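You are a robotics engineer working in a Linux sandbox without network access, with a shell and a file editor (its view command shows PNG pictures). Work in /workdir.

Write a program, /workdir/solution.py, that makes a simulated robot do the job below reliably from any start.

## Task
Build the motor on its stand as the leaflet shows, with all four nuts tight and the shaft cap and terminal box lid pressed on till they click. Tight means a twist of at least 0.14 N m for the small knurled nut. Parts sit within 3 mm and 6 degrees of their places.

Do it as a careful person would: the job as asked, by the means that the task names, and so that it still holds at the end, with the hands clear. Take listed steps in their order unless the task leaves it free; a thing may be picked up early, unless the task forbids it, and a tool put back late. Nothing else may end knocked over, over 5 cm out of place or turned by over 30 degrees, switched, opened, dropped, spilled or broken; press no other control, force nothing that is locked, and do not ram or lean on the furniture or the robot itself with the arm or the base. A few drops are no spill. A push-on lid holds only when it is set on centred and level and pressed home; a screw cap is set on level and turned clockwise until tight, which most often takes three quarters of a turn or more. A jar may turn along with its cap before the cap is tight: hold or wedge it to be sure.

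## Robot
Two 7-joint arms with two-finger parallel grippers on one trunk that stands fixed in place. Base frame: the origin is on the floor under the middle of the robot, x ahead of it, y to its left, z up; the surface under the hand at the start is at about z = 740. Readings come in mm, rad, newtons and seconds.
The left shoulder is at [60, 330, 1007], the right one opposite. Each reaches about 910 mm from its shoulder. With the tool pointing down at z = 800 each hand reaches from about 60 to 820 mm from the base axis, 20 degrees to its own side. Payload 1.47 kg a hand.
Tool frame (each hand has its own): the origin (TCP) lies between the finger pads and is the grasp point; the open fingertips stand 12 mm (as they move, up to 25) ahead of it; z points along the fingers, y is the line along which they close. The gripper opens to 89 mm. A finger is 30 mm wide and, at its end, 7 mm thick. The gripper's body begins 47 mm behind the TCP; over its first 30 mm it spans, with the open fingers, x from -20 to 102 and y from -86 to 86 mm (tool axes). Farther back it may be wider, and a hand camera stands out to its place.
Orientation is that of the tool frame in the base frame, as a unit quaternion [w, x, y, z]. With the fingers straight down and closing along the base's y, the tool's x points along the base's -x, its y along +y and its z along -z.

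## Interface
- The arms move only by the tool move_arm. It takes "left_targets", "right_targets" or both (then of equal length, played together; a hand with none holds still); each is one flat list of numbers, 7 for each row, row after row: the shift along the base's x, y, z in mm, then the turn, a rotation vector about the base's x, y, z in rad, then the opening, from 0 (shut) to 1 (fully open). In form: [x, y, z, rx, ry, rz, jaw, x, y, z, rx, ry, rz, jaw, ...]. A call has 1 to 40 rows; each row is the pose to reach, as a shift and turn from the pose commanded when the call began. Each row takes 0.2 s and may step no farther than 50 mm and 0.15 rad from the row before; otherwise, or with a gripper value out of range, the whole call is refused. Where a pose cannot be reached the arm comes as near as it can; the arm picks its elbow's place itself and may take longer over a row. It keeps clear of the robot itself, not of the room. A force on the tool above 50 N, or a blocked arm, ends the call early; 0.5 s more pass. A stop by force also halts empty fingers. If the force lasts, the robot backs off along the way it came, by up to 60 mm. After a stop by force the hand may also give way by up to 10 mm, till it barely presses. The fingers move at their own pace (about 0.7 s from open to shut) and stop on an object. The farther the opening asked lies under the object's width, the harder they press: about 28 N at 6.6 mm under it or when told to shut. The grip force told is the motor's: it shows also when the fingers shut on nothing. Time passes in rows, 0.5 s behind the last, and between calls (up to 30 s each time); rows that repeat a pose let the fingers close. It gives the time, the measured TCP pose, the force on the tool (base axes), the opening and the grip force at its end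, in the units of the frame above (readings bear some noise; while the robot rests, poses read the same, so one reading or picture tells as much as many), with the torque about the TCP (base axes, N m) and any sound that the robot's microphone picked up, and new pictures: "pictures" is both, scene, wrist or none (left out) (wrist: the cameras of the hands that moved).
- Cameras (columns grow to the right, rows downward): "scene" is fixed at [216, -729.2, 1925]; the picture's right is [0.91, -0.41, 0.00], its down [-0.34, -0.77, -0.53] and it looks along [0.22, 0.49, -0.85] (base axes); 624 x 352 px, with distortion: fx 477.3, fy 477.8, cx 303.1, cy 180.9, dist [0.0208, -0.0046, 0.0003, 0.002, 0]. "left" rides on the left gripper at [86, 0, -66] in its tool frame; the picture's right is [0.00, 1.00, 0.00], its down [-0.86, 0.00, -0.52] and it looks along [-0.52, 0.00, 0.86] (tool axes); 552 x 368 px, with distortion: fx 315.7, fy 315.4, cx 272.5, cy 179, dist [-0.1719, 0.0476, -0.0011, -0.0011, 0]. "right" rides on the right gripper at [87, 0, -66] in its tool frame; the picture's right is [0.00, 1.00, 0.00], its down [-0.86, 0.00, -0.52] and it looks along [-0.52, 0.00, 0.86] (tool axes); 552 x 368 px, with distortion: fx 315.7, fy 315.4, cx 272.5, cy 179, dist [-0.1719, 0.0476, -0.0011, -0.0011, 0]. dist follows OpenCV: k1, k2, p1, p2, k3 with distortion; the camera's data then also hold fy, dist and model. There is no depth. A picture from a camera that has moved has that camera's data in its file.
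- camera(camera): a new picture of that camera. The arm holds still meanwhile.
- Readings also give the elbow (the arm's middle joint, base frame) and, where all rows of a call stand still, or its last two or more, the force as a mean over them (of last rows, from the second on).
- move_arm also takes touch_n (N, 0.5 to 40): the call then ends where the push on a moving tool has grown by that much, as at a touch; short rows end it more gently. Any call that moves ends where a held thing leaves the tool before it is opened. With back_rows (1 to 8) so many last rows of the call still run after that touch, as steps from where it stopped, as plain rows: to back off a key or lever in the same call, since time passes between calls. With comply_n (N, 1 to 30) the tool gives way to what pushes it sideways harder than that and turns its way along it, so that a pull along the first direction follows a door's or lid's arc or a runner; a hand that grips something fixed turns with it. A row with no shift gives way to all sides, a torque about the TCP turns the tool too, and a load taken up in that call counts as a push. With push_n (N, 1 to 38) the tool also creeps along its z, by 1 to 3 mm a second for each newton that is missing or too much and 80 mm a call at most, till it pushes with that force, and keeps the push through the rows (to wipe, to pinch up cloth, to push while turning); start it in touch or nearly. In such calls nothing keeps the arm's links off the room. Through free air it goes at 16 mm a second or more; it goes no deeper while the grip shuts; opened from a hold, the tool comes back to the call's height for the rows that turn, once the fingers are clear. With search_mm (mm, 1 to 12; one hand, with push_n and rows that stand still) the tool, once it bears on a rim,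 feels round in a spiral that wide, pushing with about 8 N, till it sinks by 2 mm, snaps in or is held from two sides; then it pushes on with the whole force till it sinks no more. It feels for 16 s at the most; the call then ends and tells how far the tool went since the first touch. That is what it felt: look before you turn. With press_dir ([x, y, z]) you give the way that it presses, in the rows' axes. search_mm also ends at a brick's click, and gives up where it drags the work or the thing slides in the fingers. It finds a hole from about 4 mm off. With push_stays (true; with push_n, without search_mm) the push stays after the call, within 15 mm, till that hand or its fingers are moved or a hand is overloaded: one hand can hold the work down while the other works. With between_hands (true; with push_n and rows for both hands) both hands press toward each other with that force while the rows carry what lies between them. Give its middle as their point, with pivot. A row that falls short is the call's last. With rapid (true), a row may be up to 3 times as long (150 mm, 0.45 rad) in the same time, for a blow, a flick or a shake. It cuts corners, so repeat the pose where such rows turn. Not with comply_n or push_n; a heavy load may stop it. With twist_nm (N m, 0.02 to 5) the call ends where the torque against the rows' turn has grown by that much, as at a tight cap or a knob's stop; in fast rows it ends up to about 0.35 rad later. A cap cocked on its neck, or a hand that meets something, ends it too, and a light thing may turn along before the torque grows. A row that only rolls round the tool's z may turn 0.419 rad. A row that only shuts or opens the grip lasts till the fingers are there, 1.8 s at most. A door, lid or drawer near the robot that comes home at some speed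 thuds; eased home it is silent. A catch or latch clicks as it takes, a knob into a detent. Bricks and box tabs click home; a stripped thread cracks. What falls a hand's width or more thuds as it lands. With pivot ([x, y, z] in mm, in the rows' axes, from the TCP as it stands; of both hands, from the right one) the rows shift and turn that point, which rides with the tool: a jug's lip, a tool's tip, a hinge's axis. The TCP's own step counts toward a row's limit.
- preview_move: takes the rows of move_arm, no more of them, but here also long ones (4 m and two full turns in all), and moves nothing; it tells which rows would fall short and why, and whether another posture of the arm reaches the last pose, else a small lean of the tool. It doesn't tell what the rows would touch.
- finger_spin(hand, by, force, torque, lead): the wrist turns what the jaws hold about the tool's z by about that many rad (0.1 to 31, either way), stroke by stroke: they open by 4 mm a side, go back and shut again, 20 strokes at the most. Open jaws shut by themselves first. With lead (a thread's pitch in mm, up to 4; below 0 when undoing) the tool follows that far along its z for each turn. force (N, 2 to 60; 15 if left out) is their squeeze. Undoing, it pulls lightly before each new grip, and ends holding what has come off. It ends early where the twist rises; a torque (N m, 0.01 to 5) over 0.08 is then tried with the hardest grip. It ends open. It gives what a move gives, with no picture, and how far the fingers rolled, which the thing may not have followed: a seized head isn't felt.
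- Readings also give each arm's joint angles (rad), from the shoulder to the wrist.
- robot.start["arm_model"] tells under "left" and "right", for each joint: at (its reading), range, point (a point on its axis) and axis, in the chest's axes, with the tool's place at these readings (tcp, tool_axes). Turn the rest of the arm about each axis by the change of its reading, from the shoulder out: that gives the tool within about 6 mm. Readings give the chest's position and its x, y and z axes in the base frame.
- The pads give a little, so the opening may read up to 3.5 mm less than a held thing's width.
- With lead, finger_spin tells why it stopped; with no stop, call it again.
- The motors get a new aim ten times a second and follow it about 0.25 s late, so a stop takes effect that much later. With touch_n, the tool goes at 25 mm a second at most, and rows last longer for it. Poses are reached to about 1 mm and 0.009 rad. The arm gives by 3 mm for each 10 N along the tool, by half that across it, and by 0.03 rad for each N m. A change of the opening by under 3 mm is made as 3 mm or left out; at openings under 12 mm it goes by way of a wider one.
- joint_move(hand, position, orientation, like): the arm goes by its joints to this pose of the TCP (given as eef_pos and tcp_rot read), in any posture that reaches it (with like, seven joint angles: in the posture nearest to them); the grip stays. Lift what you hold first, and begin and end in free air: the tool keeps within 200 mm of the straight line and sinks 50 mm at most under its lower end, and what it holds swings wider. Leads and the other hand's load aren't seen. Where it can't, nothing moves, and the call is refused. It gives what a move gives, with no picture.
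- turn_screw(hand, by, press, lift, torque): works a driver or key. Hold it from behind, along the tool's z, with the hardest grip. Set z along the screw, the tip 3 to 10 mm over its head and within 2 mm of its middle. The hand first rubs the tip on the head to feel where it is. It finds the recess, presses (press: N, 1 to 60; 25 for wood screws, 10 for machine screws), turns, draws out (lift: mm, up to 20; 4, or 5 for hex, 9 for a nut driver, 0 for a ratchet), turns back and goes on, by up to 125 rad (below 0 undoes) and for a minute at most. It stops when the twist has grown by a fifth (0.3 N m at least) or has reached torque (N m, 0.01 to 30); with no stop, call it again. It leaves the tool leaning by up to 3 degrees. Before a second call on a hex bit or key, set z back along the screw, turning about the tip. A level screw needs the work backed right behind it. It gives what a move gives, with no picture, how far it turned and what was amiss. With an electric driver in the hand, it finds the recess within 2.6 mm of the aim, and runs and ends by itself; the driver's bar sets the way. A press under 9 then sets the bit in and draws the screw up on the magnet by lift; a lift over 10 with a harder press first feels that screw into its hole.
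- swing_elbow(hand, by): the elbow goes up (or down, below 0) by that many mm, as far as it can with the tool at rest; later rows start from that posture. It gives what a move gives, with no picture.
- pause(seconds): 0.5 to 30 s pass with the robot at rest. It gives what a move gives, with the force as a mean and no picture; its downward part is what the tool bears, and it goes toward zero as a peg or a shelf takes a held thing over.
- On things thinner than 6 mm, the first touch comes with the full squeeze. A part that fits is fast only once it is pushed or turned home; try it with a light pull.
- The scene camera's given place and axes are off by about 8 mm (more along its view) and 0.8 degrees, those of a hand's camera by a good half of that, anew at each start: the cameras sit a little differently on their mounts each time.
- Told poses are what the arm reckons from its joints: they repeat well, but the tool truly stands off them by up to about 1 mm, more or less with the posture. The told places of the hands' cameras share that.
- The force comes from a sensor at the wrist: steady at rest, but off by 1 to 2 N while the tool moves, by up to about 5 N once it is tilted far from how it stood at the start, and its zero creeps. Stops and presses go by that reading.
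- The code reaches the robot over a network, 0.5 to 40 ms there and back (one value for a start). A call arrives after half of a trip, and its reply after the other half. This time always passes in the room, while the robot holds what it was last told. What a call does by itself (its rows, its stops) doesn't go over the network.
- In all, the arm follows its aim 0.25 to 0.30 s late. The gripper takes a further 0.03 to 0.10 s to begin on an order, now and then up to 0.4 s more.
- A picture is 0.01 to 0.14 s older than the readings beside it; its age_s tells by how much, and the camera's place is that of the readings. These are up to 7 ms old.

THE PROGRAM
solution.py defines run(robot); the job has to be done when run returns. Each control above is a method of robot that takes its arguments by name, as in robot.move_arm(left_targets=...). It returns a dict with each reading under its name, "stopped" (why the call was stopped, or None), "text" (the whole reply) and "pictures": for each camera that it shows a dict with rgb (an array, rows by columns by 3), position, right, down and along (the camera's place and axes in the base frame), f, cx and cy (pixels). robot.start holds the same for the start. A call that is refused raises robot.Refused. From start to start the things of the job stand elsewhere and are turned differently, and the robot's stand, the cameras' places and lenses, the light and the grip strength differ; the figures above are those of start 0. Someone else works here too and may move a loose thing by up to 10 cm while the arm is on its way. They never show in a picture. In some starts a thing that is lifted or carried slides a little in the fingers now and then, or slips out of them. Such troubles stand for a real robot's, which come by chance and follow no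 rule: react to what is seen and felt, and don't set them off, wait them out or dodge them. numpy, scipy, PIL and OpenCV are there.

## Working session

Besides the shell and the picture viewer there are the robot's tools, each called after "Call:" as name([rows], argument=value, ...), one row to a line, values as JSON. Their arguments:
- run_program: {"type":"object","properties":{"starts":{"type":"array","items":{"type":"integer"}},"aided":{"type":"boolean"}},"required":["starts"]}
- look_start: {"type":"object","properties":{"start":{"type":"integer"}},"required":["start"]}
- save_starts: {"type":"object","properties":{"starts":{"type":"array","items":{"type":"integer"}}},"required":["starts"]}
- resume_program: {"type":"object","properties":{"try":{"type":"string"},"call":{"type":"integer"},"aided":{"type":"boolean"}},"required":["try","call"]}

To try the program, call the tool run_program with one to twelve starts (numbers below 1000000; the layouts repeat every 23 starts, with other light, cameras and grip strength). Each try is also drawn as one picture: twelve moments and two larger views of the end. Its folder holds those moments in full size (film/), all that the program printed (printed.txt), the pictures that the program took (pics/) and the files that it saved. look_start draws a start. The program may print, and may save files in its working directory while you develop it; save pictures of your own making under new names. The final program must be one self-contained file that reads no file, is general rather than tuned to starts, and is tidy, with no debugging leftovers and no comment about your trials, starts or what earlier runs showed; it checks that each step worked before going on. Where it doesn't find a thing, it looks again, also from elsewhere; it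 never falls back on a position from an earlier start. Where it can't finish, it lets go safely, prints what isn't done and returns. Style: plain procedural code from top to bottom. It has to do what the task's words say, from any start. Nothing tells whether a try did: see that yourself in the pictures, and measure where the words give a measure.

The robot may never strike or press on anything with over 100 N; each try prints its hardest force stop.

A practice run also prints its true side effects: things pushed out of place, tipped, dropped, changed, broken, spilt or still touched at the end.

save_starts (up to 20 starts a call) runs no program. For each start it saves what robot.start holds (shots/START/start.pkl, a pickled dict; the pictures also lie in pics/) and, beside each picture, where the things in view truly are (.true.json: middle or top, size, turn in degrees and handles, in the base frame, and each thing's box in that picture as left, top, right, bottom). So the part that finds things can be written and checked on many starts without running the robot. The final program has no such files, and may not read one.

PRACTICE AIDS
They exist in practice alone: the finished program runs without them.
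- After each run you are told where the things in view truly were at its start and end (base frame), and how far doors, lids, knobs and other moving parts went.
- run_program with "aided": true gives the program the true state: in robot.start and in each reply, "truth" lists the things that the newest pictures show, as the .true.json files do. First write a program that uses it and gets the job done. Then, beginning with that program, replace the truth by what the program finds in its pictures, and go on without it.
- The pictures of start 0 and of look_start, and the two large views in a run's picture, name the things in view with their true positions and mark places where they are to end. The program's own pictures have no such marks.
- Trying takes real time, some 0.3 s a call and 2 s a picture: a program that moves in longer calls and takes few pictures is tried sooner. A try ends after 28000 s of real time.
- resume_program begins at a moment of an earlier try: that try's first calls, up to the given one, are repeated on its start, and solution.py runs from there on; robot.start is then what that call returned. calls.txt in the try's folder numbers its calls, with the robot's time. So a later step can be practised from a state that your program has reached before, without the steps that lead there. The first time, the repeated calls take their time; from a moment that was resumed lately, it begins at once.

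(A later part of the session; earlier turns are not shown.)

```bash
cd /workdir; cat src/70_planning.py src/90_job.py src/dev.py
```

```text
# ---------------------------------------------------------------- choosing a hand and its pose

RELAY_COST = 60.0
# The hand slants this far each way with its fingertips on the table: a quarter turn in all.
LEANED_BACK, LEANED_OVER = 30, -60


@lru_cache(maxsize=None)
def hand_points(gap):
    """Points in layers through the fingers, the gripper's body with its camera, and the wrist."""
    side = gap / 2 + 42
    solids = finger_model(gap) + [box(-24, 24, -side, side, 0, -47), box(20, 104, -48, 48, 0, -47)]
    solids += [box(88, 112, -30, 30, 0, -75)]
    solids += [box(-x, x, -y, y, 0, z) for z in (-80, -120, -170, -220) for x, y in ((46, 24), (24, 56))]
    return np.vstack([grid(*[np.linspace(a, b, int((b - a) / 12) + 2) for a, b in (size[0:2], size[2:4])], size[5:])
                      for _, _, size in solids])


def obstacles(things):
    """Two maps of the heights to stay above: with a narrow berth, and with a wide one."""
    heights = np.maximum(state["others"], heights_of(things, 2))
    return [ndimage.maximum_filter(heights + extra * (heights > 0), size) for size, extra in ((3, 4), (9, 12))]


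def crowding(points, maps):
    """How deep points lie in the obstacles."""
    heights = np.maximum(points[:, 2] - TABLE, 0)
    narrow, wide = (np.clip(cells_at(plan, points) - heights, 0, 20).sum() for plan in maps)
    return 12 * np.sqrt(narrow) + np.sqrt(wide)


def carrying_way(name, place):
    """Places along a way that keeps a carried part over the bare table as far as it can, and how bad a fall
    would be at each."""
    hand, cells = hands[name], state["cells"]
    risk = 1.0 + 10 * ((apart(cells, shoulder(name)) > 700) | (SIDE[name] * cells[..., 1] < -240))
    for area, weight, fade in ((heights_of(built_things(), 0) > 0, 7, 15), (pockets(22), 7, 15),
                               (heights_of(loose_things(), 0) > 0, 2, 15), (~state["bare"], 8, 30)):
        room = ndimage.distance_transform_edt(~area) * CELL - girth(hand["kind"])
        risk += weight * np.exp(-np.maximum(room, 0) / fade)
    stops = plan_points((hand["p"] + place) / 2, abs(hand["p"] - place)[:2] / 2 + 170, 36.0).reshape(-1, 3)
    stops = np.vstack([hand["p"], place, stops])
    cost = sum(cells_at(risk, stops[:, None] * t + stops * (1 - t)) for t in np.linspace(0.025, 0.975, 20)) / 20
    cost = cost * apart(stops[:, None], stops) + 30 * (1 - np.eye(len(stops)))
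    corners = stops[[0, *np.unravel_index((cost[0][:, None] + cost + cost[1]).argmin(), cost.shape), 1]]
    places = resample(corners, np.r_[0, np.cumsum(apart(corners[1:], corners[:-1]) + 1e-6)], 200)
    return places, cells_at(risk, places)


def carrying_heights(name, poses):
    """How high the TCP has to be, at each pose of a way, for the hand and its part to pass over everything."""
    hand = hands[name]
    points = np.vstack([hand_points(round(hand["gap"])), rim_of(MODEL[hand["kind"]], hand["held"])])
    built = ndimage.maximum_filter(heights_of(built_things(), 2), 5) + 6
    plan = np.maximum(np.maximum(obstacles(loose_things())[1], built), 26) + TABLE + 8
    heights = []
    for pose in poses:
        turned = points @ tool_axes(*pose[3:]).T
        heights.append((cells_at(plan, turned + pose[:3]) - turned[:, 2]).max())
    heights[0], heights[-1] = max(heights[0], poses[0][2]), max(heights[-1], poses[-1][2])
    return heights


def raised_clear(place, yaw, pitch, gap, but=None):
    """The place for the TCP, raised as far as it takes for the hand to be surely clear of all but one part."""
    points = hand_points(round(gap)) @ tool_axes(yaw, pitch).T + place
    depth = cells_at(obstacles(loose_things(but) + built_things())[0], points) + TABLE - points[:, 2]
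    return place + (0, 0, max(depth.max(), 0))


def tool_place(tips, yaw, pitch, gap):
    """Where the TCP is when the fingertips are at this place."""
    return tips - tip_reach(gap) * tool_axes(yaw, pitch)[:, 2]


def awkward(name, tips, yaw, pitch, gap, lift, maps):
    """How bad it is to go down to this pose from lift above it."""
    place = tool_place(tips, yaw, pitch, gap)
    points = hand_points(gap) @ tool_axes(yaw, pitch).T + place
    wrist = place - 247 * tool_axes(yaw, pitch)[:, 2]
    cramped = max(0, 230 - apart(wrist, shoulder(name))) + max(0, 240 - wrist[0]) if abs(pitch) > 20 else 0
    return 8 * strain(name, place + (0, 0, lift), yaw, pitch) + crowding(points, maps) + cramped


def turning(name, place, yaw):
    """A small cost for turning the wrist from where it is."""
    hand = hands[name]
    return abs(yaw - bearing(name, place) - hand["yaw"] + bearing(name, hand["p"])) / 30


def way_in(name, step, pitch, maps):
    """How awkward it is for this hand to set the step's part in, and its best yaw for that."""
    part = PARTS[step.kind]
    low = step.seat + 6 * (step.kind == "nut")
    tips = placed_at(step, low + part.tips)[0]
    yaws = [wrist_yaw(name, tips, heading(state["stand"][1][:, 0]) + yaw) for yaw in step.yaws]
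    yaws = yaws or [bearing(name, tips) + 184 * SIDE[name] + STROKE / 2]
    return min((awkward(name, tips, yaw, pitch, part.width + 7, step.hover - low, maps) + turning(name, tips, yaw), yaw)
               for yaw in yaws)


def open_gap(kind):
    return min(PARTS[kind].width + 10, FULL_GAP)


def way_out(kind, pose):
    """The shortest way into the open for a part that lies on or against the stand's foot."""
    place, axes = state["stand"]
    at = (middle_of(kind, pose) - place) @ axes
    depth = (118, 83) - abs(at[:2])
    side = depth.argmin()
    return axes[:, side] * np.sign(at[side]) * max(depth[side], 0) * (at[2] < 32)


def grip_tips(kind, pose, yaw, pitch):
    """Where the fingertips go to take a loose part. They hold it off their middle where they
    slant, nearer to their lower corner, and where the stand is in their way."""
    size, axes = PARTS[kind], tool_axes(yaw, pitch)
    tips = pose[0] + (pose[1][:, 2] * size.waist + 5 * axes[:, 2] if tilt_of(pose) else pose[1][:, 2] * size.tips)
    if on_support(kind, pose):
        return tips
    slope = abs(axes[2, 0])
    lowest = spot_under(kind, pose)[2] + 15 * slope + (-1.5 if kind == "washer" else 0.8)
    aside = np.sign(axes[2, 0]) * np.clip((lowest - tips[2]) / slope, 0, 9) if slope > 0.05 else 0
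    tips = tips + axes[:, 0] * np.clip(aside + 1.5 * way_out(kind, pose) @ axes[:, 0], -10, 10)
    return np.r_[tips[:2], max(tips[2], lowest)]


def level_of(axes):
    """The pitch at which a part is upright that has these axes in the tool's frame."""
    return np.degrees(np.arctan2(-axes[0, 2], -axes[2, 2]))


def leaning_cost(kind, pose, yaw, pitch):
    """How badly a grip suits a leaning part: the fingers should lie along its axis and close square on it."""
    axes = tool_axes(yaw, pitch).T @ pose[1]
    square = abs(axes[1, :2]).max() if kind in SQUARE else np.hypot(*axes[1, :2])
    level = level_of(axes)
    return 1.5 * abs(level) + 250 * np.arccos(min(square, 1)) + 100 * (not LEANED_OVER <= level <= LEANED_BACK)


def grips_for(kind, pose):
    """The yaws and pitches that suit a part, each with the cost of its slant. A fallen part is taken
    so slanted that a quarter turn of the hand rights it, or else straight, to be laid elsewhere first."""
    if leans(kind, pose):
        grips = grid(heading(pose[1][:, 2]) + np.arange(0, 360, 10), range(LEANED_OVER, LEANED_BACK + 1, 10))
        return [(yaw, pitch, leaning_cost(kind, pose, yaw, pitch)) for yaw, pitch in grips]
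    if tilt_of(pose) == 180:
        return [(yaw, pitch, 100 * (pitch == 0)) for yaw in ANY for pitch in (LEANED_OVER, LEANED_BACK, 0)]
    if tilt_of(pose) == 90:
        top = heading(pose[1][:, 2])
        grips = [(top, LEANED_OVER, 0), (top + 180, LEANED_BACK, 30)]
        return grips if kind == "rotor" else grips + [(top, 0, 100), (top + 180, 0, 100)]
    yaws, pitches = QUARTERS if kind in SQUARE else ANY, range(-20, 21, 5)
    if kind == "washer":
        yaws, pitches = ((80, 90, 100, 260, 270, 280), pitches) if on_support(kind, pose) else (ANY, (-8, 8))
    return [(heading(pose[1][:, 0]) + yaw, pitch, 1.5 * abs(pitch)) for yaw in yaws for pitch in pitches]


def grasp_cost(name, kind, pose, yaw, pitch, maps):
    tips = grip_tips(kind, pose, yaw, pitch)
    distance = np.linalg.norm(tips - shoulder(name))
    return awkward(name, tips, yaw, pitch, open_gap(kind), 55, maps) + turning(name, tips, yaw) + distance / 50


def plan_grasp(part, step):
    """The hand, yaw and pitch to take a part with, and whether that hand can set it in so."""
    kind, pose = part["kind"], part["pose"]
    at_stand, at_part = obstacles(loose_things(part)), obstacles(loose_things(part) + built_things())
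    relay = {"rotor": np.inf, "washer": 5 * RELAY_COST}.get(kind, RELAY_COST)
    relay += min(way_in(name, step, 0, at_stand)[0] for name in hands)
    options, plain = [], lean_of(pose[1]) < 1 and not way_out(kind, pose).any()
    for name in hands:
        setting = {}
        for yaw, pitch, slant in grips_for(kind, pose):
            level = round(level_of(tool_axes(yaw, pitch).T @ pose[1]))
            if level not in setting:
                fits = abs(level) <= PARTS[kind].pitch and (kind in SUPPORT or plain)
                setting[level] = way_in(name, step, level, at_stand)[0] if fits else np.inf
            yaw = wrist_yaw(name, pose[0], yaw)
            missed = sum(abs(wrap(yaw - a, 180)) < 25 and abs(pitch - b) < 15 for a, b in part["missed"])
            cost = grasp_cost(name, kind, pose, yaw, pitch, at_part) + slant + 50 * missed ** 2
            options.append((cost + min(setting[level], relay), name, yaw, pitch, setting[level] <= relay))
    return min(options)[1:]


def free_spots(name, step, maps):
    """(cost, spot) for spots on the table that this hand reaches, and the hand that is to set the part in."""
    at_stand = obstacles(loose_things())
    setter = min(hands, key=lambda other: way_in(other, step, 0, at_stand)[0] - 20 * (other == name))
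    cells = state["cells"]
    room = ndimage.distance_transform_edt((maps[0] == 0) & state["bare"]) * CELL - PARTS[step.kind].radius
    cost = 400 / np.clip(room, 0.1, 70) + apart(cells, hands[name]["p"]) / 150
    for other in (name, setter):
        cost += np.maximum(abs(apart(cells, shoulder(other)) - 490) - 170, 0)
        cost += np.maximum(-SIDE[other] * cells[..., 1] - 220, 0)
    return [(-score, spot) for score, spot in peaks_of(-cost, cells, -np.inf, 15)[:6]]


def plan_set_down(name, step, pitch):
    """The pose in which to put the held part aside, so that it can be taken again, and the hand's yaw for that."""
    kind, held = step.kind, hands[name]["held"]
    maps = obstacles(loose_things() + built_things())
    if kind == "rotor":
        spots = [(0, pose[0]) for model, pose in state["supports"] if model is MODEL["rotor holder"]][-1:]
    else:
        spots = free_spots(name, step, maps)
    options = []
    for cost, spot in spots:
        for yaw in (wrist_yaw(name, spot, yaw) for yaw in ANY):
            axes = tool_axes(yaw, pitch)
            pose = laid_on(kind, spot, axes @ held[1])
            tips = pose[0] - axes @ held[0] + tip_reach(PARTS[kind].width) * axes[:, 2]
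            total = cost + awkward(name, tips, yaw, pitch, open_gap(kind), 55, maps) + turning(name, spot, yaw)
            if tilt_of(pose) == 90:
                total += min(grasp_cost(name, kind, pose, wrist_yaw(name, spot, a), b, maps) + slant
                             for a, b, slant in grips_for(kind, pose)[:2])
            options.append((total, yaw, pose))
    if not options:
        raise Trouble("there is no place to put the %s down" % kind)
    _, yaw, pose = min(options, key=lambda option: option[0])
    return pose, yaw


# ---------------------------------------------------------------- the job

def free_hands(step):
    """After something went wrong: puts a held part aside, and draws empty fingers up and out."""
    for name, hand in hands.items():
        if hand["held"]:
            make_room(name)
            set_down(name, step)
        elif hand["p"][2] < TABLE + OVERHEAD - 20:
            open_fingers(name)
            rise(name, 50)


def follow_up(step):
    """Sees to a part that has left a hand, on purpose or not. True if it sits fast in its place."""
    name, place = state["released"]
    pose, seated = find_in_place(name, step) if apart(place, placed_at(step)[0]) < 10 else (None, False)
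    if seated and (state["fast"] or step.kind not in FASTENED):
        return True
    state["fast"] = False
    if pose and step.kind == "nut":
        yaw = way_in(name, step, 0, obstacles(loose_things()))[1] - STROKE
        travel(name, tool_place(placed_at(step, 145)[0], yaw, 0, 30), yaw, 0, 30)
        screw_down(name, step)
        open_fingers(name)
        return False
    state["released"] = None
    if pose:
        note_part(step.kind, (pose[0], rz(heading(pose[1][:, 0]))))
    else:
        look_near(step.kind, place)
    return False


def bring(step):
    """Takes the step's part to its place, or else to where it can be taken better."""
    part, name, yaw, pitch, direct = approach(step)
    grasp(name, part, yaw, pitch)
    if direct:
        set_in(name, step)
    else:
        set_down(name, step)


def do_step(step):
    state.update(released=None, fast=False)
    troubles, pending = [], False
    for _ in range(90):
        try:
            if pending:
                free_hands(step)
            pending = False
            if not state["released"]:
                bring(step)
            elif follow_up(step):
                return
        except Trouble as trouble:
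            troubles.append(trouble)
            pending = True
            if len(troubles) > 30 or str(troubles).count("wasn't found") > 1:
                raise
    raise Trouble("the %s didn't get into its place" % step.kind)


def begin(robot):
    state.clear()
    state.update(robot=robot, done=0, parts=[], supports=[], fast=False)
    for name in ("right", "left"):
        hands[name] = dict(offset=np.zeros(3), aim=tool_axes(0, 0), yaw=0.0, pitch=0.0, jaw=1.0, held=None,
                           mount=upright(0, 0, 0))
    read(robot.start)
    for name in hands:
        unwind(name)
    survey()
    draw_stand_near()


def run(robot):
    try:
        begin(robot)
        for step in STEPS[state["done"]:]:
            do_step(step)
            state["done"] += 1
    except Trouble as trouble:
        print("Not done: %s (%s)." % (", ".join(step.kind for step in STEPS[state["done"]:]), trouble))
        with suppress(Trouble):
            free_hands(STEPS[state["done"]])
    for name in hands:
        with suppress(Trouble):
            park(name)


# ---- development hooks
import pickle, os, sys, time, glob, traceback
np.set_printoptions(suppress=True, precision=1, linewidth=200)
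cv2.setNumThreads(1)
DEV=dict(calls=0,truth=[],t=0.,wall=time.time(),n=0)
NAMES={'motor flange stand':'stand','preload washer':'washer','ball bearing':'bearing','fan motor stator':'stator','cage rotor':'rotor','brass spacer':'spacer','rear end shield':'shield','shaft seal':'seal','cooling fan':'fan','run capacitor':'capacitor','small knurled nut':'nut','terminal box lid':'lid','shaft cap':'cap'}
LOG=open('log.txt','w',buffering=1);os.makedirs('dbg',exist_ok=True)
def log(*a): print(f"[{DEV['calls']} t{DEV['t']:.0f} w{time.time()-DEV['wall']:.0f}]",*a,file=LOG)
def who(depth=2):
    f=sys._getframe(depth);out=[]
    while f and len(out)<2:
        n=f.f_code.co_name
        if n not in('call','move','shift','g','w','<listcomp>','<genexpr>','fit_','snap','snap_'): out.append(n)
        f=f.f_back
    return '<'.join(out)
def extra(r):
    return ' | '.join(l for l in r['text'].split('\n') if not any(k in l for k in('_eef_pos','_tcp_rot','_joint angles','_elbow','chest','_force:','_ft_torque','_finger_gap','joints allow','time_s','mean force')))[:260]
class Wrap:
    def __init__(s, robot): s.r=robot; s.start=robot.start; s.Refused=robot.Refused
    def __getattr__(s, k):
        f=getattr(s.r,k)
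        def g(**kw):
            try: r=f(**kw)
            except Exception as e: log('REFUSED',k,who(1),e,{a:np.round(b,2)[:14].tolist() for a,b in kw.items() if 'targets' in a});raise
            if time.time()-DEV['wall']>DEV.get('cap',5400): log('WALL CAP');raise SystemError('cap')
            DEV['calls']+=1;DEV['t']=r.get('time_s',DEV['t'])
            if r.get('truth'): DEV['truth']=r['truth']
            if k!='camera':
                n=kw.get('hand') or ('left' if 'left_targets' in kw else 'right');p=np.array(r[n+'_eef_pos']);gap=r[n+'_finger_gap']
                read(r);log(n[0].upper(),who(1),k if k!='move_arm' else len(kw[n+'_targets'])//7,'p',p,f"tip {p[2]-TABLE-tip_reach(gap):.1f} yaw {hands[n]['yaw']:.0f}/{hands[n]['pitch']:.0f} gap {gap} {r[n+'_gripper_force']:.0f}N F",np.array(r[n+'_force']),'T',r[n+'_ft_torque'],'j1,7',np.array(r[n+'_joint angles'])[[0,6]],extra(r))
            return r
        return g
def overlay(tag,view,model,pose,others):
    u=edges_in(view,model,pose,others)[1];sc=2
    im=cv2.resize(view['rgb'][:,:,::-1],None,fx=sc,fy=sc,interpolation=cv2.INTER_CUBIC)
    for q in u: cv2.circle(im,tuple(int(t) for t in ((q+.5)*sc-.5)*16),7,(0,255,255),-1,cv2.LINE_AA,4)
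    DEV['n']+=1;cv2.imwrite(f"dbg/{DEV['calls']:04d}_{tag}_{DEV['n']}.jpg",im[::-1,::-1])
def kind_of(model): return next((k for k,m in MODEL.items() if m[0] is model[0]),'?')
def truth_near(kind,p):
    T=[t for t in DEV['truth'] if NAMES.get(t['name'])==kind]
    if not T: return ''
    t=min(T,key=lambda t:np.linalg.norm((t['centre']-p)[:2]))
    return f"TRUE-est {(t['centre']-p)[:2]} z {t['foot_top_z'][0]-TABLE:.0f} tilt {t['tilt']} yaw {t['yaw']}"
def show_pose(kind,v,out,pose):
    off=np.array([2.1,0,0])*(kind=='stand')
    return f"mv {(out[0]-pose[0])@v['tool'][1]} z {out[0][2]-TABLE:.1f} lean {lean_of(out[1]):.1f} yaw {heading(out[1][:,0]):.1f} at {out[0][:2]} "+truth_near(kind,(middle_of(kind,out) if kind in PARTS else out[0])+out[1]@off)
_fit=fit
def fit_(views,model,pose,spread,others=(),*a,**k):
    out,share=_fit(views,model,pose,spread,others,*a,**k);w=who(1);kind=kind_of(model)
    if 'slide_to_fit' not in w and 'refined' not in w:
        v=views[0]
        log(f"  fit {w} {kind} q {share:.2f} n {len(edges_in(v,model,out,others)[0])}",show_pose(kind,v,out,pose))
        if 'follow_stand' not in w: overlay(w.split('<')[0]+'_'+kind,v,model,out,others)
    return out,share
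fit=fit_
_identify=identify
def identify(view,kind,spot,within,expected=None):
    out,q=_identify(view,kind,spot,within,expected)
    if not expected: return out,q
    log(f"  identify {kind} q {q:.2f} col {colour_share(view,kind,out):.2f}",show_pose(kind,view,out,expected or (spot,None)))
    overlay('identify_'+kind,view,loose_model(kind,out),out,());return out,q
_fit_fallen=fit_fallen
def fit_fallen(views,kind,spot,others):
    t=time.process_time();out,q=_fit_fallen(views,kind,spot,others)
    log(f"  EXAMINE {kind} spot {spot} q {q:.2f} {time.process_time()-t:.0f}s top {heading(out[1][:,2]):.0f} mid {middle_of(kind,out)}",show_pose(kind,views[0],out,(spot,None)))
    ims=[]
    for v in views:
        u=np.clip(project(v,middle_of(kind,out)[None])[0].astype(int),0,(551,367));h=int(np.clip(PARTS[kind].radius*2.5,50,100));sc=150/h
        im=cv2.resize(cv2.copyMakeBorder(v['rgb'][:,:,::-1],200,200,200,200,0)[u[1]+200-h:u[1]+200+h,u[0]+200-h:u[0]+200+h],(300,300),interpolation=cv2.INTER_CUBIC)
        for p in edges_in(v,loose_model(kind,out),out,others)[1][::2]: cv2.circle(im,tuple(int(x) for x in (p-u+h+.5)*sc*16),8,(0,255,255),-1,cv2.LINE_AA,4)
        ims.append(im[::-1,::-1])
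    cv2.imwrite(f"dbg/{DEV['calls']:04d}_examine_{kind}.jpg",np.hstack(ims))
    return out,q
_snap=snap
def snap_(name):
    v=_snap(name);h=hands[name]
    pickle.dump(dict(view={k:x for k,x in v.items() if k not in('rgb','image')},png=cv2.imencode('.png',v['rgb'])[1],hand=h,truth=DEV['truth'],who=who(1),
        state={k:state.get(k) for k in('stand','done','parts','supports','fast','released')}),open(f"dbg/{DEV['calls']:04d}.pkl",'wb'))
    return v
snap=snap_
def traced(fn,show):
    def w(*a,**k):
        try: out=fn(*a,**k)
        except Trouble as e: log('!!',fn.__name__,'TROUBLE',e);raise
        log('**',fn.__name__,show(out,*a));return out
    return w
plan_grasp=traced(plan_grasp,lambda o,p,s:f"{p['kind']} {p['pose'][0]} -> {o[0]} {o[1]:.0f} {o[2]} {o[3]}")
plan_set_down=traced(plan_set_down,lambda o,*a:f"{o[0][0]} tilt {tilt_of(o[0])} yaw {o[1]:.0f}")
calibrate=traced(calibrate,lambda o,n,*a:f"{n} {o[0][0]} {heading(o[0][1][:,0]):.1f} q {o[1]:.2f} {hands[n]['mount'][0]}")
find_stand=traced(find_stand,lambda o,*a:round(o[0],2))
add_parts=traced(add_parts,lambda o,*a:' '.join(f"{p['kind']}{p['pose'][0][:2].round()}" for p in state['parts'])+' MISSING '+str([k for k in PARTS if missing(k)]))
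find_in_place=traced(find_in_place,lambda o,n,s:f"{s.kind} {o[0] and round(o[0][0][2]-TABLE,1)} {o[1]} fast {state['fast']}")
measure_hold=traced(measure_hold,lambda o,n,v:f"held {hands[n]['held'][0]} level {level_pitch(n):.1f}")
stray_spots=traced(stray_spots,lambda o,v,k,*a:f"{k} {[list(np.round(q)) for q in o[:5]]}")
lower=traced(lower,lambda o,n,z,f:f"{hands[n]['kind']} foot {o:.1f}")
start_thread=traced(start_thread,lambda o,n,s:f"{o} foot {foot_height(n):.1f}")
for _n in 'draw_clear approach grasp set_in set_down free_hands follow_up look_near look_everywhere'.split(): globals()[_n]=traced(globals()[_n],lambda *a:'')
START=int(os.getcwd().split('_start')[-1])
if os.path.exists('/workdir/tmp/inject.py'): exec(open('/workdir/tmp/inject.py').read())
_tamp=tamp
def tamp(name,step):
    snap(name);log('** before tamp',truth_near(step.kind,placed_at(step)[0]));_tamp(name,step)
find_stand_again=traced(find_stand_again,lambda *a:state['stand'][0])
_do_step=do_step
def do_step(step):
    pickle.dump(dict(hands=hands,state={k:v for k,v in state.items() if k!='robot'},calls=DEV['calls']),open(f"ck_{DEV['t']:.1f}.pkl",'wb'))
    if state['done']>=DEV.get('stop',99): raise SystemError('stop')
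    log('=== STEP',state['done'],step.kind)
    try: _do_step(step)
    except Trouble as e:
        log('FAILED STEP',step.kind,e);print('FAILED STEP',step.kind,e)
        if not DEV.get('goon') or step.kind in('stator','rotor','shield'): raise
        with suppress(Trouble): free_hands(step)
_begin=begin
def begin(robot):
    if robot.start['time_s']<1: return _begin(robot)
    start=os.getcwd().split('_start')[-1]
    d=pickle.load(open(min(sorted(glob.glob(f"/workdir/runs/*_start{start}/ck_*.pkl")),key=lambda f:abs(float(f.split('ck_')[1][:-4])-robot.start['time_s'])),'rb'))
    hands.update(d['hands']);state.update(d['state'],robot=robot);DEV.update(calls=d['calls'],t=robot.start['time_s']);read(robot.start)
    if 'likely' not in state: state['likely']=0.35+0.25*cv2.fillConvexPoly(np.zeros(state['bare'].shape,np.uint8),cv2.convexHull(cv2.findNonZero(state['bare'].astype(np.uint8))),1)+0.4*ndimage.binary_dilation(state['bare'],iterations=3)
_run=run
def run(robot):
    try: _run(Wrap(robot))
    except SystemError: pass
    except Exception: log(traceback.format_exc());print('CRASH',traceback.format_exc()[-200:])
    import resource;log('END',state.get('done'),'rss',resource.getrusage(resource.RUSAGE_SELF).ru_maxrss//1024)
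```

```bash
cd /workdir; ls runs | tail -30; cat tmp/lg.py; grep -n "slide_stand\|draw_stand" runs/033_start1015/log.txt | cut -c1-260 | head -40
```

```text
028_start1012
029_start1005
029_start1006
030_start1005
031_start301
031_start302
032_start310
032_start311
032_start312
032_start313
032_start314
032_start315
032_start316
032_start317
032_start318
032_start319
032_start320
032_start321
033_start1013
033_start1014
033_start1015
033_start1016
033_start1017
033_start1018
033_start1019
033_start1020
033_start1021
033_start1022
033_start1023
033_start1024
import sys,re,glob
run,start,a,b=sys.argv[1],sys.argv[2],int(sys.argv[3]),int(sys.argv[4])
flt=sys.argv[5] if len(sys.argv)>5 else None
for l in open(glob.glob(f'/workdir/runs/{run}_start{start}')[0]+'/log.txt'):
    m=re.match(r'\[(\d+) t\d+ w\d+\]',l)
    if not m:
        print(l.rstrip()[:200]);continue
    if not a<=int(m.group(1))<=b: continue
    if flt and not re.search(flt,l): continue
    l=m.group(1)+l[m.end():].rstrip()
    l=re.sub(r' T \[.*?\] j1,7 \[.*?\]','',l); l=re.sub(r'\s+',' ',l).replace('[ ','[').replace(' ]',']')
    l=l.replace('the force on the tool changed by as much as was asked','TOUCH').replace('moved(tool)','mv').replace('intool col','col').replace('<do_step','')
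    l=re.sub(r'; the commanded pose now li.*','',l);l=re.sub(r'stopped in row (\d+) \(\w+ hand\):',r'@\1',l)
    if 'add_parts' in l: l=l.split()[0]+' add_parts MISSING'+l.split('MISSING')[1]
    print(l[:210])
26:[38 t92 w238] L travel<slide_stand 17 p [714.8 105.4 865. ] tip 101.8 yaw 95/0 gap 46.0 0N F [-0.2 -0.1  0. ] T [0.01, -0.02, 0.01] j1,7 [ 0.5 -1.2] 
27:[39 t92 w241]   fit follow_stand<slide_stand stand q 0.69 n 1364 mv [-0.3  0.1  0. ] z -0.0 lean 0.0 yaw 5.3 at [715.7 106.8] TRUE-est [-1.8 -1. ] z 0 tilt 0 yaw 5.0
28:[39 t92 w242]   fit follow_stand<slide_stand stand q 0.69 n 1364 mv [-0.3  0.1  0. ] z -0.0 lean 0.0 yaw 5.3 at [715.7 106.8] TRUE-est [-1.8 -1. ] z 0 tilt 0 yaw 5.0
29:[40 t93 w244] L settle<slide_stand 3 p [715.8 105.2 838.2] tip 75.0 yaw 95/0 gap 46.0 0N F [-0.2  0.   0.1] T [0.0, -0.03, -0.01] j1,7 [ 0.5 -1.2] 
30:[41 t94 w248] L slide_stand<draw_stand_near 1 p [716.8 104.9 821.3] tip 58.1 yaw 95/0 gap 46.0 0N F [-2.1  0.5  5.5] T [0.05, -0.2, 0.0] j1,7 [ 0.5 -1.2] 
31:[42 t96 w250] L slide_stand<draw_stand_near 2 p [717.2 103.9 824.8] tip 59.9 yaw 95/0 gap 26.0 2N F [-1.9 -0.2  9.5] T [-0.02, 0.07, -0.03] j1,7 [ 0.5 -1.2] 
32:[43 t98 w257] L slide_stand<draw_stand_near 10 p [687.8 117.9 825. ] tip 60.1 yaw 95/-0 gap 26.0 0N F [  7.5 -13.1   5.6] T [0.09, -0.12, 0.03] j1,7 [ 0.5 -1.3] 
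33:[44 t100 w264] L slide_stand<draw_stand_near 2 p [689.5 118.8 826.2] tip 63.1 yaw 95/-0 gap 46.8 0N F [ 2.8 -0.2  1.1] T [0.03, -0.05, 0.03] j1,7 [ 0.5 -1.3] 
34:[45 t102 w265] L rise<slide_stand 5 p [684.8 130.4 867.4] tip 104.3 yaw 95/0 gap 46.4 0N F [-0.2 -0.1 -0.1] T [0.01, -0.04, 0.0] j1,7 [ 0.5 -1.3] 
35:[46 t102 w267]   fit follow_stand<draw_stand_near stand q 0.08 n 1454 mv [-0.1  0.1  0. ] z -0.0 lean 0.0 yaw 5.2 at [686.1 120.9] TRUE-est [ 27.8 -15.1] z 0 tilt 0 yaw 5.0
36:[46 t102 w267]   fit follow_stand<draw_stand_near stand q 0.09 n 1442 mv [-0.8  0.1  0. ] z -0.0 lean 0.0 yaw 3.9 at [689.1 125.5] TRUE-est [ 24.8 -19.7] z 0 tilt 0 yaw 5.0
41:[49 t112 w284] L travel<slide_stand 17 p [714.9 105.4 865.7] tip 102.5 yaw 95/0 gap 45.6 0N F [0.  0.2 0.2] T [-0.03, -0.01, 0.0] j1,7 [ 0.5 -1.2] 
42:[50 t112 w287]   fit follow_stand<slide_stand stand q 0.72 n 1361 mv [-0.5 -0.   0. ] z -0.0 lean 0.0 yaw 5.3 at [715.4 106.9] TRUE-est [-1.5 -1. ] z 0 tilt 0 yaw 5.0
43:[50 t112 w287]   fit follow_stand<slide_stand stand q 0.73 n 1361 mv [ 0.5  0.1 -0. ] z -0.0 lean 0.0 yaw 5.3 at [715.4 106.9] TRUE-est [-1.5 -1. ] z 0 tilt 0 yaw 5.0
44:[51 t113 w289] L settle<slide_stand 3 p [715.7 104.7 838. ] tip 74.8 yaw 95/0 gap 45.6 0N F [-0.3 -0.1  0.3] T [0.02, -0.05, -0.01] j1,7 [ 0.5 -1.2] 
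45:[52 t114 w291] L slide_stand<draw_stand_near 1 p [717.3 104.5 821.4] tip 58.2 yaw 95/0 gap 46.0 0N F [-2.   0.9  5.9] T [0.08, -0.2, 0.05] j1,7 [ 0.5 -1.2] 
46:[53 t116 w293] L slide_stand<draw_stand_near 2 p [717.  103.4 825. ] tip 60.1 yaw 95/0 gap 25.2 1N F [-2.4 -0.3  9.4] T [0.0, 0.0, 0.02] j1,7 [ 0.5 -1.2] 
47:[54 t118 w297] L slide_stand<draw_stand_near 10 p [688.3 118.4 825. ] tip 60.1 yaw 95/-1 gap 26.0 0N F [  7.7 -12.3   5.8] T [-0.02, -0.13, -0.04] j1,7 [ 0.5 -1.3] 
48:[55 t120 w299] L slide_stand<draw_stand_near 2 p [690.1 118.8 826.1] tip 63.0 yaw 95/-1 gap 46.4 0N F [ 2.6 -0.1  1.5] T [0.01, -0.03, 0.02] j1,7 [ 0.5 -1.3] 
49:[56 t122 w301] L rise<slide_stand 5 p [684.9 130.1 867.4] tip 104.2 yaw 95/0 gap 46.0 0N F [-0.2  0.   0.2] T [0.01, -0.02, -0.01] j1,7 [ 0.5 -1.3] 
50:[57 t122 w302]   fit follow_stand<draw_stand_near stand q 0.09 n 1447 mv [-0.1  0.1  0. ] z -0.0 lean 0.0 yaw 5.5 at [686.6 121.9] TRUE-est [ 26.3 -16.1] z 0 tilt 0 yaw 5.0
51:[57 t122 w302]   fit follow_stand<draw_stand_near stand q 0.08 n 1455 mv [ 0.5  0.  -0. ] z -0.0 lean 0.0 yaw 5.1 at [689.7 120.3] TRUE-est [ 23.2 -14.5] z 0 tilt 0 yaw 5.0
56:[60 t132 w313] L travel<slide_stand 17 p [713.6 106.5 865.7] tip 102.5 yaw 95/0 gap 46.0 0N F [-0.3  0.1 -0.4] T [-0.01, -0.07, 0.0] j1,7 [ 0.5 -1.2] 
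57:[61 t132 w314]   fit follow_stand<slide_stand stand q 0.64 n 1372 mv [-0.1  0.4  0. ] z -0.0 lean 0.0 yaw 5.4 at [714.5 107.1] TRUE-est [-1.6 -1.2] z 0 tilt 0 yaw 5.0
58:[61 t132 w314]   fit follow_stand<slide_stand stand q 0.64 n 1372 mv [-0.1  0.4  0. ] z -0.0 lean 0.0 yaw 5.4 at [714.5 107.1] TRUE-est [-1.6 -1.2] z 0 tilt 0 yaw 5.0
59:[62 t133 w315] L settle<slide_stand 3 p [714.8 105.1 837.7] tip 74.5 yaw 95/0 gap 46.0 0N F [ 0.  -0.2  0.3] T [0.02, 0.0, -0.01] j1,7 [ 0.5 -1.2] 
60:[63 t134 w317] L slide_stand<draw_stand_near 1 p [715.6 105.4 821.1] tip 57.9 yaw 95/0 gap 46.0 0N F [-2.3  0.8  5.6] T [0.07, -0.2, 0.0] j1,7 [ 0.5 -1.2] 
61:[64 t136 w319] L slide_stand<draw_stand_near 2 p [715.  105.3 820.4] tip 56.5 yaw 95/0 gap 40.0 22N F [-2.1  1.   5. ] T [0.07, -0.1, 0.01] j1,7 [ 0.5 -1.2] 
62:[65 t138 w322] L slide_stand<draw_stand_near 10 p [697.5 118.9 824.9] tip 60.0 yaw 95/-1 gap 24.8 0N F [ 1.3 -0.4  0.4] T [0.02, -0.08, -0.03] j1,7 [ 0.5 -1.3] stopped in row 8 (left hand): the held thing left the tool; the commanded pose is now the measure
63:[66 t139 w323] L slide_stand<draw_stand_near 2 p [698.2 117.  823.7] tip 60.5 yaw 95/-1 gap 45.6 0N F [ 4.8 -2.7 -2.3] T [-0.08, -0.11, 0.0] j1,7 [ 0.5 -1.3] 
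64:[67 t141 w324] L rise<slide_stand 5 p [697.5 119.  875.2] tip 112.0 yaw 95/-1 gap 45.6 0N F [-0.2 -0.3  0.2] T [0.04, -0.03, -0.01] j1,7 [ 0.5 -1.3] 
65:[68 t141 w326]   fit follow_stand<draw_stand_near stand q 0.10 n 1434 mv [-0.  -0.1 -0. ] z -0.0 lean 0.0 yaw 5.8 at [697.1 120.7] TRUE-est [  7.8 -10.9] z 0 tilt 0 yaw 6.0
66:[68 t141 w326]   fit follow_stand<draw_stand_near stand q 0.15 n 1457 mv [ 0.1 -0.1  0. ] z -0.0 lean 0.0 yaw 2.4 at [699.1 116.5] TRUE-est [ 5.8 -6.6] z 0 tilt 0 yaw 6.0
```

```bash
cd /workdir; grep -n "screw_down" runs/033_start1015/log.txt | cut -c1-330 | tail -40; cat src/60_survey.py | sed -n 1,120p
```

```text
328:[211 t373 w626] L roll<screw_down 14 p [735.5 146.1 891.7] tip 127.0 yaw 317/0 gap 29.2 0N F [-0.1  0.5 -0.2] T [-0.09, -0.03, -0.01] j1,7 [0.5 2.5] 
329:[212 t374 w627] L settle<screw_down 2 p [735.4 146.3 890.9] tip 126.2 yaw 317/0 gap 29.2 0N F [-0.3  0.3  0.1] T [-0.06, -0.06, -0.01] j1,7 [0.5 2.5] 
330:[213 t379 w644] L roll<screw_down 14 p [735.6 146.  890.5] tip 125.5 yaw 21/0 gap 20.0 4N F [-0.4 -0.3  0. ] T [-0.08, -0.02, -0.03] j1,7 [ 0.2 -2.5] 
331:[214 t383 w647] L roll<screw_down 14 p [735.2 146.7 891.3] tip 126.6 yaw 317/0 gap 28.8 0N F [-0.2  0.3 -0.2] T [-0.06, -0.05, 0.0] j1,7 [0.5 2.5] 
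332:[215 t387 w664] L roll<screw_down 14 p [735.  145.6 891.7] tip 126.7 yaw 21/0 gap 20.0 20N F [-1.2 -2.4  0.2] T [-0.02, -0.05, 0.0] j1,7 [ 0.2 -2.5] 
333:[216 t390 w668] L roll<screw_down 14 p [735.1 146.  892.3] tip 127.6 yaw 317/0 gap 29.2 0N F [-0.2  0.2  0.1] T [-0.05, -0.04, -0.02] j1,7 [0.5 2.5] 
334:[217 t395 w682] L roll<screw_down 14 p [735.5 145.8 891.5] tip 126.5 yaw 21/0 gap 20.0 5N F [ 2.8 -1.2  0.2] T [-0.04, -0.12, 0.02] j1,7 [ 0.2 -2.5] 
335:[218 t398 w686] L roll<screw_down 14 p [735.4 146.8 891.8] tip 127.1 yaw 317/0 gap 28.8 0N F [-0.3  0.5  0.1] T [-0.09, -0.05, -0.01] j1,7 [0.5 2.5] 
336:[219 t403 w703] L roll<screw_down 14 p [734.9 145.7 890.9] tip 125.9 yaw 21/0 gap 20.0 20N F [-0.7 -2.6  0.4] T [-0.1, -0.04, 0.0] j1,7 [ 0.2 -2.5] 
337:[220 t407 w707] L roll<screw_down 14 p [735.  146.2 890.7] tip 126.0 yaw 317/0 gap 29.2 0N F [-0.2  0.1  0.3] T [-0.03, -0.04, -0.02] j1,7 [0.5 2.5] 
338:[221 t416 w745] L roll<screw_down 14 p [735.4 145.8 890.2] tip 125.2 yaw 21/0 gap 20.0 5N F [-0.3 -0.2  0.2] T [-0.06, -0.07, 0.0] j1,7 [ 0.2 -2.5] 
339:[222 t420 w751] L roll<screw_down 14 p [735.2 146.3 890.5] tip 125.8 yaw 317/0 gap 28.8 0N F [-0.6  0.6  0.2] T [-0.1, -0.11, 0.0] j1,7 [0.5 2.5] 
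340:[223 t424 w772] L roll<screw_down 14 p [734.8 145.7 889.8] tip 124.8 yaw 21/0 gap 20.0 20N F [-1.8 -1.8  0.5] T [-0.08, -0.08, 0.01] j1,7 [ 0.2 -2.5] 
341:[224 t428 w777] L roll<screw_down 14 p [735.3 145.9 890.6] tip 125.9 yaw 317/0 gap 29.6 0N F [-0.3  0.5  0.4] T [-0.08, -0.05, -0.02] j1,7 [0.5 2.5] 
342:[225 t436 w809] L roll<screw_down 14 p [735.4 146.2 890.9] tip 125.9 yaw 118/-0 gap 20.0 19N F [-0.3  0.   0.3] T [-0.08, 0.02, -0.06] j1,7 [ 0.3 -0.9] stopped in row 12 (left hand): the torque grew by the amount asked; the commanded pose is now the measured one
343:[226 t469 w877] L screw_down<set_in finger_spin p [735.  146.  890.6] tip 126.0 yaw 142/0 gap 31.2 0N F [-0.5  0.1  0.3] T [-0.02, -0.09, -0.02] j1,7 [ 0.3 -0.4] fingers rolled: 2.74 | strokes: 5 | stopped: the twist at the wrist rose to the torque asked for
380:[247 t505 w940] L roll<screw_down 14 p [677.3  77.  892. ] tip 127.3 yaw 310/0 gap 29.2 0N F [-0.6  0.2  0.4] T [-0.05, -0.07, -0.03] j1,7 [0.6 2.5] 
381:[248 t506 w941] L settle<screw_down 2 p [677.7  77.1 890.1] tip 125.4 yaw 310/0 gap 29.2 0N F [-0.4  0.3  0.3] T [-0.06, -0.05, -0.01] j1,7 [0.6 2.5] 
382:[249 t514 w970] L roll<screw_down 14 p [678.2  75.9 889.7] tip 124.7 yaw 14/0 gap 20.0 6N F [ 2.2 -2.6  0.3] T [-0.13, -0.15, 0.01] j1,7 [ 0.1 -2.3] 
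383:[250 t518 w974] L roll<screw_down 14 p [678.1  76.8 889.4] tip 124.7 yaw 310/0 gap 28.8 0N F [-0.2  0.5  0.6] T [-0.09, -0.04, -0.02] j1,7 [0.6 2.5] 
384:[251 t523 w996] L roll<screw_down 14 p [676.6  75.7 888.4] tip 123.4 yaw 14/0 gap 20.0 20N F [-1.3 -2.5  0.4] T [-0.1, -0.09, -0.01] j1,7 [ 0.1 -2.3] 
385:[252 t527 w1002] L roll<screw_down 14 p [677.6  76.7 889.9] tip 125.2 yaw 310/0 gap 29.2 0N F [-0.7 -0.2  0. ] T [-0.01, -0.09, -0.01] j1,7 [0.6 2.5] 
386:[253 t536 w1034] L roll<screw_down 14 p [678.2  76.  889.8] tip 124.8 yaw 14/0 gap 20.0 5N F [ 1.7 -2.7  0.3] T [-0.16, -0.12, 0.01] j1,7 [ 0.1 -2.3] 
387:[254 t539 w1038] L roll<screw_down 14 p [678.   76.7 890. ] tip 125.3 yaw 310/0 gap 28.8 0N F [-0.1  0.4  0.4] T [-0.08, -0.04, -0.02] j1,7 [0.6 2.5] 
388:[255 t544 w1058] L roll<screw_down 14 p [676.7  75.6 889.1] tip 124.1 yaw 14/0 gap 20.0 20N F [-3.6 -1.7  0.4] T [-0.07, -0.03, 0.0] j1,7 [ 0.1 -2.4] 
389:[256 t547 w1065] L roll<screw_down 14 p [677.8  76.8 889.4] tip 124.7 yaw 310/0 gap 29.2 0N F [-0.6  0.   0.3] T [-0.03, -0.1, -0.02] j1,7 [0.6 2.5] 
390:[257 t556 w1112] L roll<screw_down 14 p [678.2  75.8 889.3] tip 124.3 yaw 14/0 gap 20.0 5N F [ 2.2 -3.5  0.3] T [-0.09, -0.12, 0.01] j1,7 [ 0.1 -2.3] 
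391:[258 t560 w1122] L roll<screw_down 14 p [678.   77.  889.7] tip 125.0 yaw 310/0 gap 28.8 0N F [-0.3  0.4  0.5] T [-0.09, -0.07, -0.02] j1,7 [0.6 2.5] 
392:[259 t566 w1155] L roll<screw_down 14 p [676.8  75.6 888.9] tip 123.9 yaw 14/0 gap 20.0 21N F [-2.6 -2.   0.3] T [-0.18, 0.01, 0.0] j1,7 [ 0.1 -2.3] 
393:[260 t570 w1160] L roll<screw_down 14 p [677.8  76.6 889.5] tip 124.8 yaw 310/0 gap 29.6 0N F [-0.1  0.   0.8] T [-0.02, -0.01, -0.04] j1,7 [0.6 2.5] 
394:[261 t573 w1175] L roll<screw_down 14 p [677.6  77.1 889.8] tip 124.8 yaw 115/0 gap 20.0 19N F [-1.1  0.   0.4] T [-0.1, -0.03, -0.08] j1,7 [ 0.3 -0.7] stopped in row 11 (left hand): the torque grew by the amount asked; the commanded pose is now the measured one
395:[262 t619 w1314] L screw_down<set_in finger_spin p [678.   75.9 888.8] tip 124.2 yaw 101/0 gap 31.6 0N F [-0.2  0.5  0.7] T [-0.1, -0.02, -0.03] j1,7 [ 0.3 -0.9] fingers rolled: 6.004 | strokes: 6
396:[263 t680 w1527] L screw_down<set_in finger_spin p [676.3  76.8 888.9] tip 124.3 yaw -46/-0 gap 31.2 0N F [-0.2  0.2  0.9] T [-0.06, -0.01, -0.03] j1,7 [-0.2 -3.1] fingers rolled: 5.079 | strokes: 10
397:[264 t704 w1591] L screw_down<set_in finger_spin p [676.3  76.8 888.9] tip 123.9 yaw -46/-0 gap 20.0 22N F [-0.5  0.1  0.8] T [-0.05, -0.01, -0.04] j1,7 [-0.2 -3.1] fingers rolled: 0.035 | strokes: 5 | stopped: the arm has no room for the strokes
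478:[298 t738 w1644] L roll<screw_down 14 p [676.7  78.  910.6] tip 146.0 yaw 310/0 gap 30.4 0N F [0.2 0.1 0.3] T [-0.05, 0.07, -0.04] j1,7 [-0.  3.] 
479:[299 t740 w1645] L settle<screw_down 3 p [676.8  76.4 891.5] tip 126.9 yaw 310/0 gap 30.4 0N F [-0.2  0.3  0.6] T [-0.09, -0.03, -0.01] j1,7 [-0.1  3.1] 
480:[300 t746 w1667] L roll<screw_down 14 p [677.3  76.  891.4] tip 126.4 yaw 276/-0 gap 20.0 20N F [ 0.9 -0.8  0.7] T [-0.09, -0.06, -0.08] j1,7 [-0.1  2.5] stopped in row 3 (left hand): the torque grew by the amount asked; the commanded pose is now the measured one
481:[301 t759 w1707] L screw_down<follow_up finger_spin p [677.3  75.  890.9] tip 126.3 yaw 272/-0 gap 31.6 0N F [0.1 0.1 0.9] T [-0.06, 0.01, -0.01] j1,7 [-0.1  2.5] fingers rolled: 0.82 | strokes: 2 | stopped: the twist at the wrist rose to the torque asked for
# ---------------------------------------------------------------- looking over the table

CELL = 4.0
WHOLE_TABLE = (540, 0), (360, 580)
FAIR_FIT = {kind: 0.28 if kind in ("rotor", "stator") else 0.4 for kind in PARTS}

# Places beside the stand to look at: ahead and to the hand's side of it, the hand's turn against the arm, its pitch.
SURVEYS = [[(-60, 220, 150, -15), (120, 230, 30, -10), (0, 380, 30, -20)],
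           [(-180, 60, 200, -25), (-110, 320, 110, -20), (40, 400, 70, -15), (160, 60, 50, -10), (100, 220, 25, -5)]]


def look_at(name, target, distance, turned, pitch):
    """A view of target from about this distance, turn against the arm and pitch, as far as the arm allows."""
    options = []
    for a, b in grid(range(20, 341, 10), range(-30, 26, 5)):
        yaw = bearing(name, target) + SIDE[name] * a
        place = target - tool_axes(yaw, b) @ (CAMERA_PLACE + CAMERA_AXES[:, 2] * distance)
        cost = abs(a - turned) + 3 * abs(b - pitch) + 60 * strain(name, place, yaw, b)
        options.append((cost + 20 * max(0, TABLE + OVERHEAD - 10 - place[2]), tuple(place), yaw, b))
    _, place, yaw, pitch = min(options)
    gap = None if hands[name]["held"] else FULL_GAP
    make_room(name)
    travel(name, within_reach(name, np.array(place), yaw, pitch), yaw, pitch, gap, np.inf)
    return snap(name)


def meet_stand(name):
    """Finds the stand, if it isn't known yet, and calibrates this hand's camera on it. Gives the views taken."""
    far = []
    for x, y, least in ((570, 40, 0.58), (690, -60, 0.5), (470, -60, 0.3), (660, 120, 0.3)):
        hands[name]["mount"] = upright(0, 0, 0)
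        far.append(look_at(name, np.array([x, y * SIDE[name], TABLE]), 450, 30, -12))
        score, stand = (1.0, state["stand"]) if "stand" in state else find_stand(far)
        if score < least:
            continue
        views = far + [look_at(name, stand[0] + (0, 0, 55), 240, turned, pitch)
                       for turned, pitch in ((30, -10), (100, 0), (180, 0), (260, 0))]
        for half_turn in (0, 180):
            hands[name]["mount"] = upright(0, 0, 0)
            found, share = calibrate(name, views, (stand[0], rz(half_turn) @ stand[1]), 2 if "stand" in state else 10)
            if share > 0.5:
                state["stand"] = found
                return views
        state.pop("stand", None)
    raise Trouble("the stand wasn't found")


def placed_at(step, z=None):
    return compose(state["stand"], upright(step.x, step.y, step.seat if z is None else z))


def motor():
    """Models and poses of the parts that are built in so far."""
    return [(MODEL[step.kind], placed_at(step)) for step in STEPS[:state["done"]]]


def built_things():
    return motor() + [(MODEL["stand"], state["stand"])]


def loose_things(but=None):
    """Models and poses of the loose parts and the empty supports, but for one part with its own support."""
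    things = [(loose_model(part["kind"], part["pose"]), part["pose"]) for part in state["parts"] if part is not but]
    return things + [(model, pose) for model, pose in state["supports"]
                     if not but or np.linalg.norm(pose[0] - but["pose"][0]) > 8]


def cells_at(plan, points):
    """The values of a plan of the table under these points."""
    index = np.clip(np.rint((points - state["cells"][0, 0])[..., :2] / CELL).astype(int), 0, np.subtract(plan.shape, 1))
    return plan[index[..., 0], index[..., 1]]


def heights_of(things, margin):
    """For each cell of the table's plan, how high these things reach there."""
    cells = state["cells"].reshape(-1, 3)
    heights = np.zeros(len(cells))
    for model, pose in things:
        near = np.flatnonzero(apart(cells, pose[0]) < 150 + margin)
        for solid in model:
            covered = near[hidden([solid], pose, cells[near] - (0, 0, 30), pose[0] + (0, 0, 1e6), -margin)]
            heights[covered] = np.maximum(heights[covered], rim_of([solid], pose)[:, 2].max() - TABLE)
    return heights.reshape(state["cells"].shape[:2])


def pockets(radius):
    """The cells about the stand's cup and terminal box, from which nothing can be taken out."""
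    return np.any([apart(state["cells"], placed_at(step)[0]) < radius for step in STEPS[-2:]], axis=0)


def map_table(views):
    """Maps how high all else on the table may reach: up to where some view shows the bare table behind.
    Above a hand's width, only the leaflet is left, and that leans back."""
    cells = state["cells"] = plan_points((560, 0), (440, 640), CELL)
    heights, solid = np.zeros(cells.shape[:2]), np.ones(cells.shape[:2], bool)
    for z in range(0, 280, 20):
        solid &= seen_free(views, cells + (0, 0, z), 0) < 0.4
        heights[solid] = z + 20
    heights[ndimage.binary_fill_holes(heights_of(loose_things() + built_things(), 14) > 0)] = 0
    heights = ndimage.grey_opening(heights, 3)
    bare = ndimage.binary_opening(heights == 0, iterations=2)
    hull = cv2.convexHull(cv2.findNonZero(bare.astype(np.uint8)))
    table = cv2.fillConvexPoly(np.zeros(bare.shape, np.uint8), hull, 1)
    heights = np.minimum(heights, 90 + 2.5 * CELL * ndimage.distance_transform_edt(heights > 0))
    state.update(bare=bare, others=heights * ndimage.binary_erosion(table, iterations=3),
                 likely=0.35 + 0.25 * table + 0.4 * ndimage.binary_dilation(bare, iterations=3))


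def is_clear(kind, foot):
    """Whether such a part would fit in here, on the table and between the things that are known."""
    if "likely" in state and cells_at(state["likely"], foot) < 0.5:
        return False
    if (abs((foot - state["stand"][0]) @ state["stand"][1])[:2] < (106, 71)).all():
        return False
    return all(apart(foot, part["pose"][0]) > 0.8 * (PARTS[kind].radius + PARTS[part["kind"]].radius)
               for part in state["parts"])


def note_part(kind, pose):
    state["parts"].append(dict(kind=kind, pose=pose, missed=[]))
```

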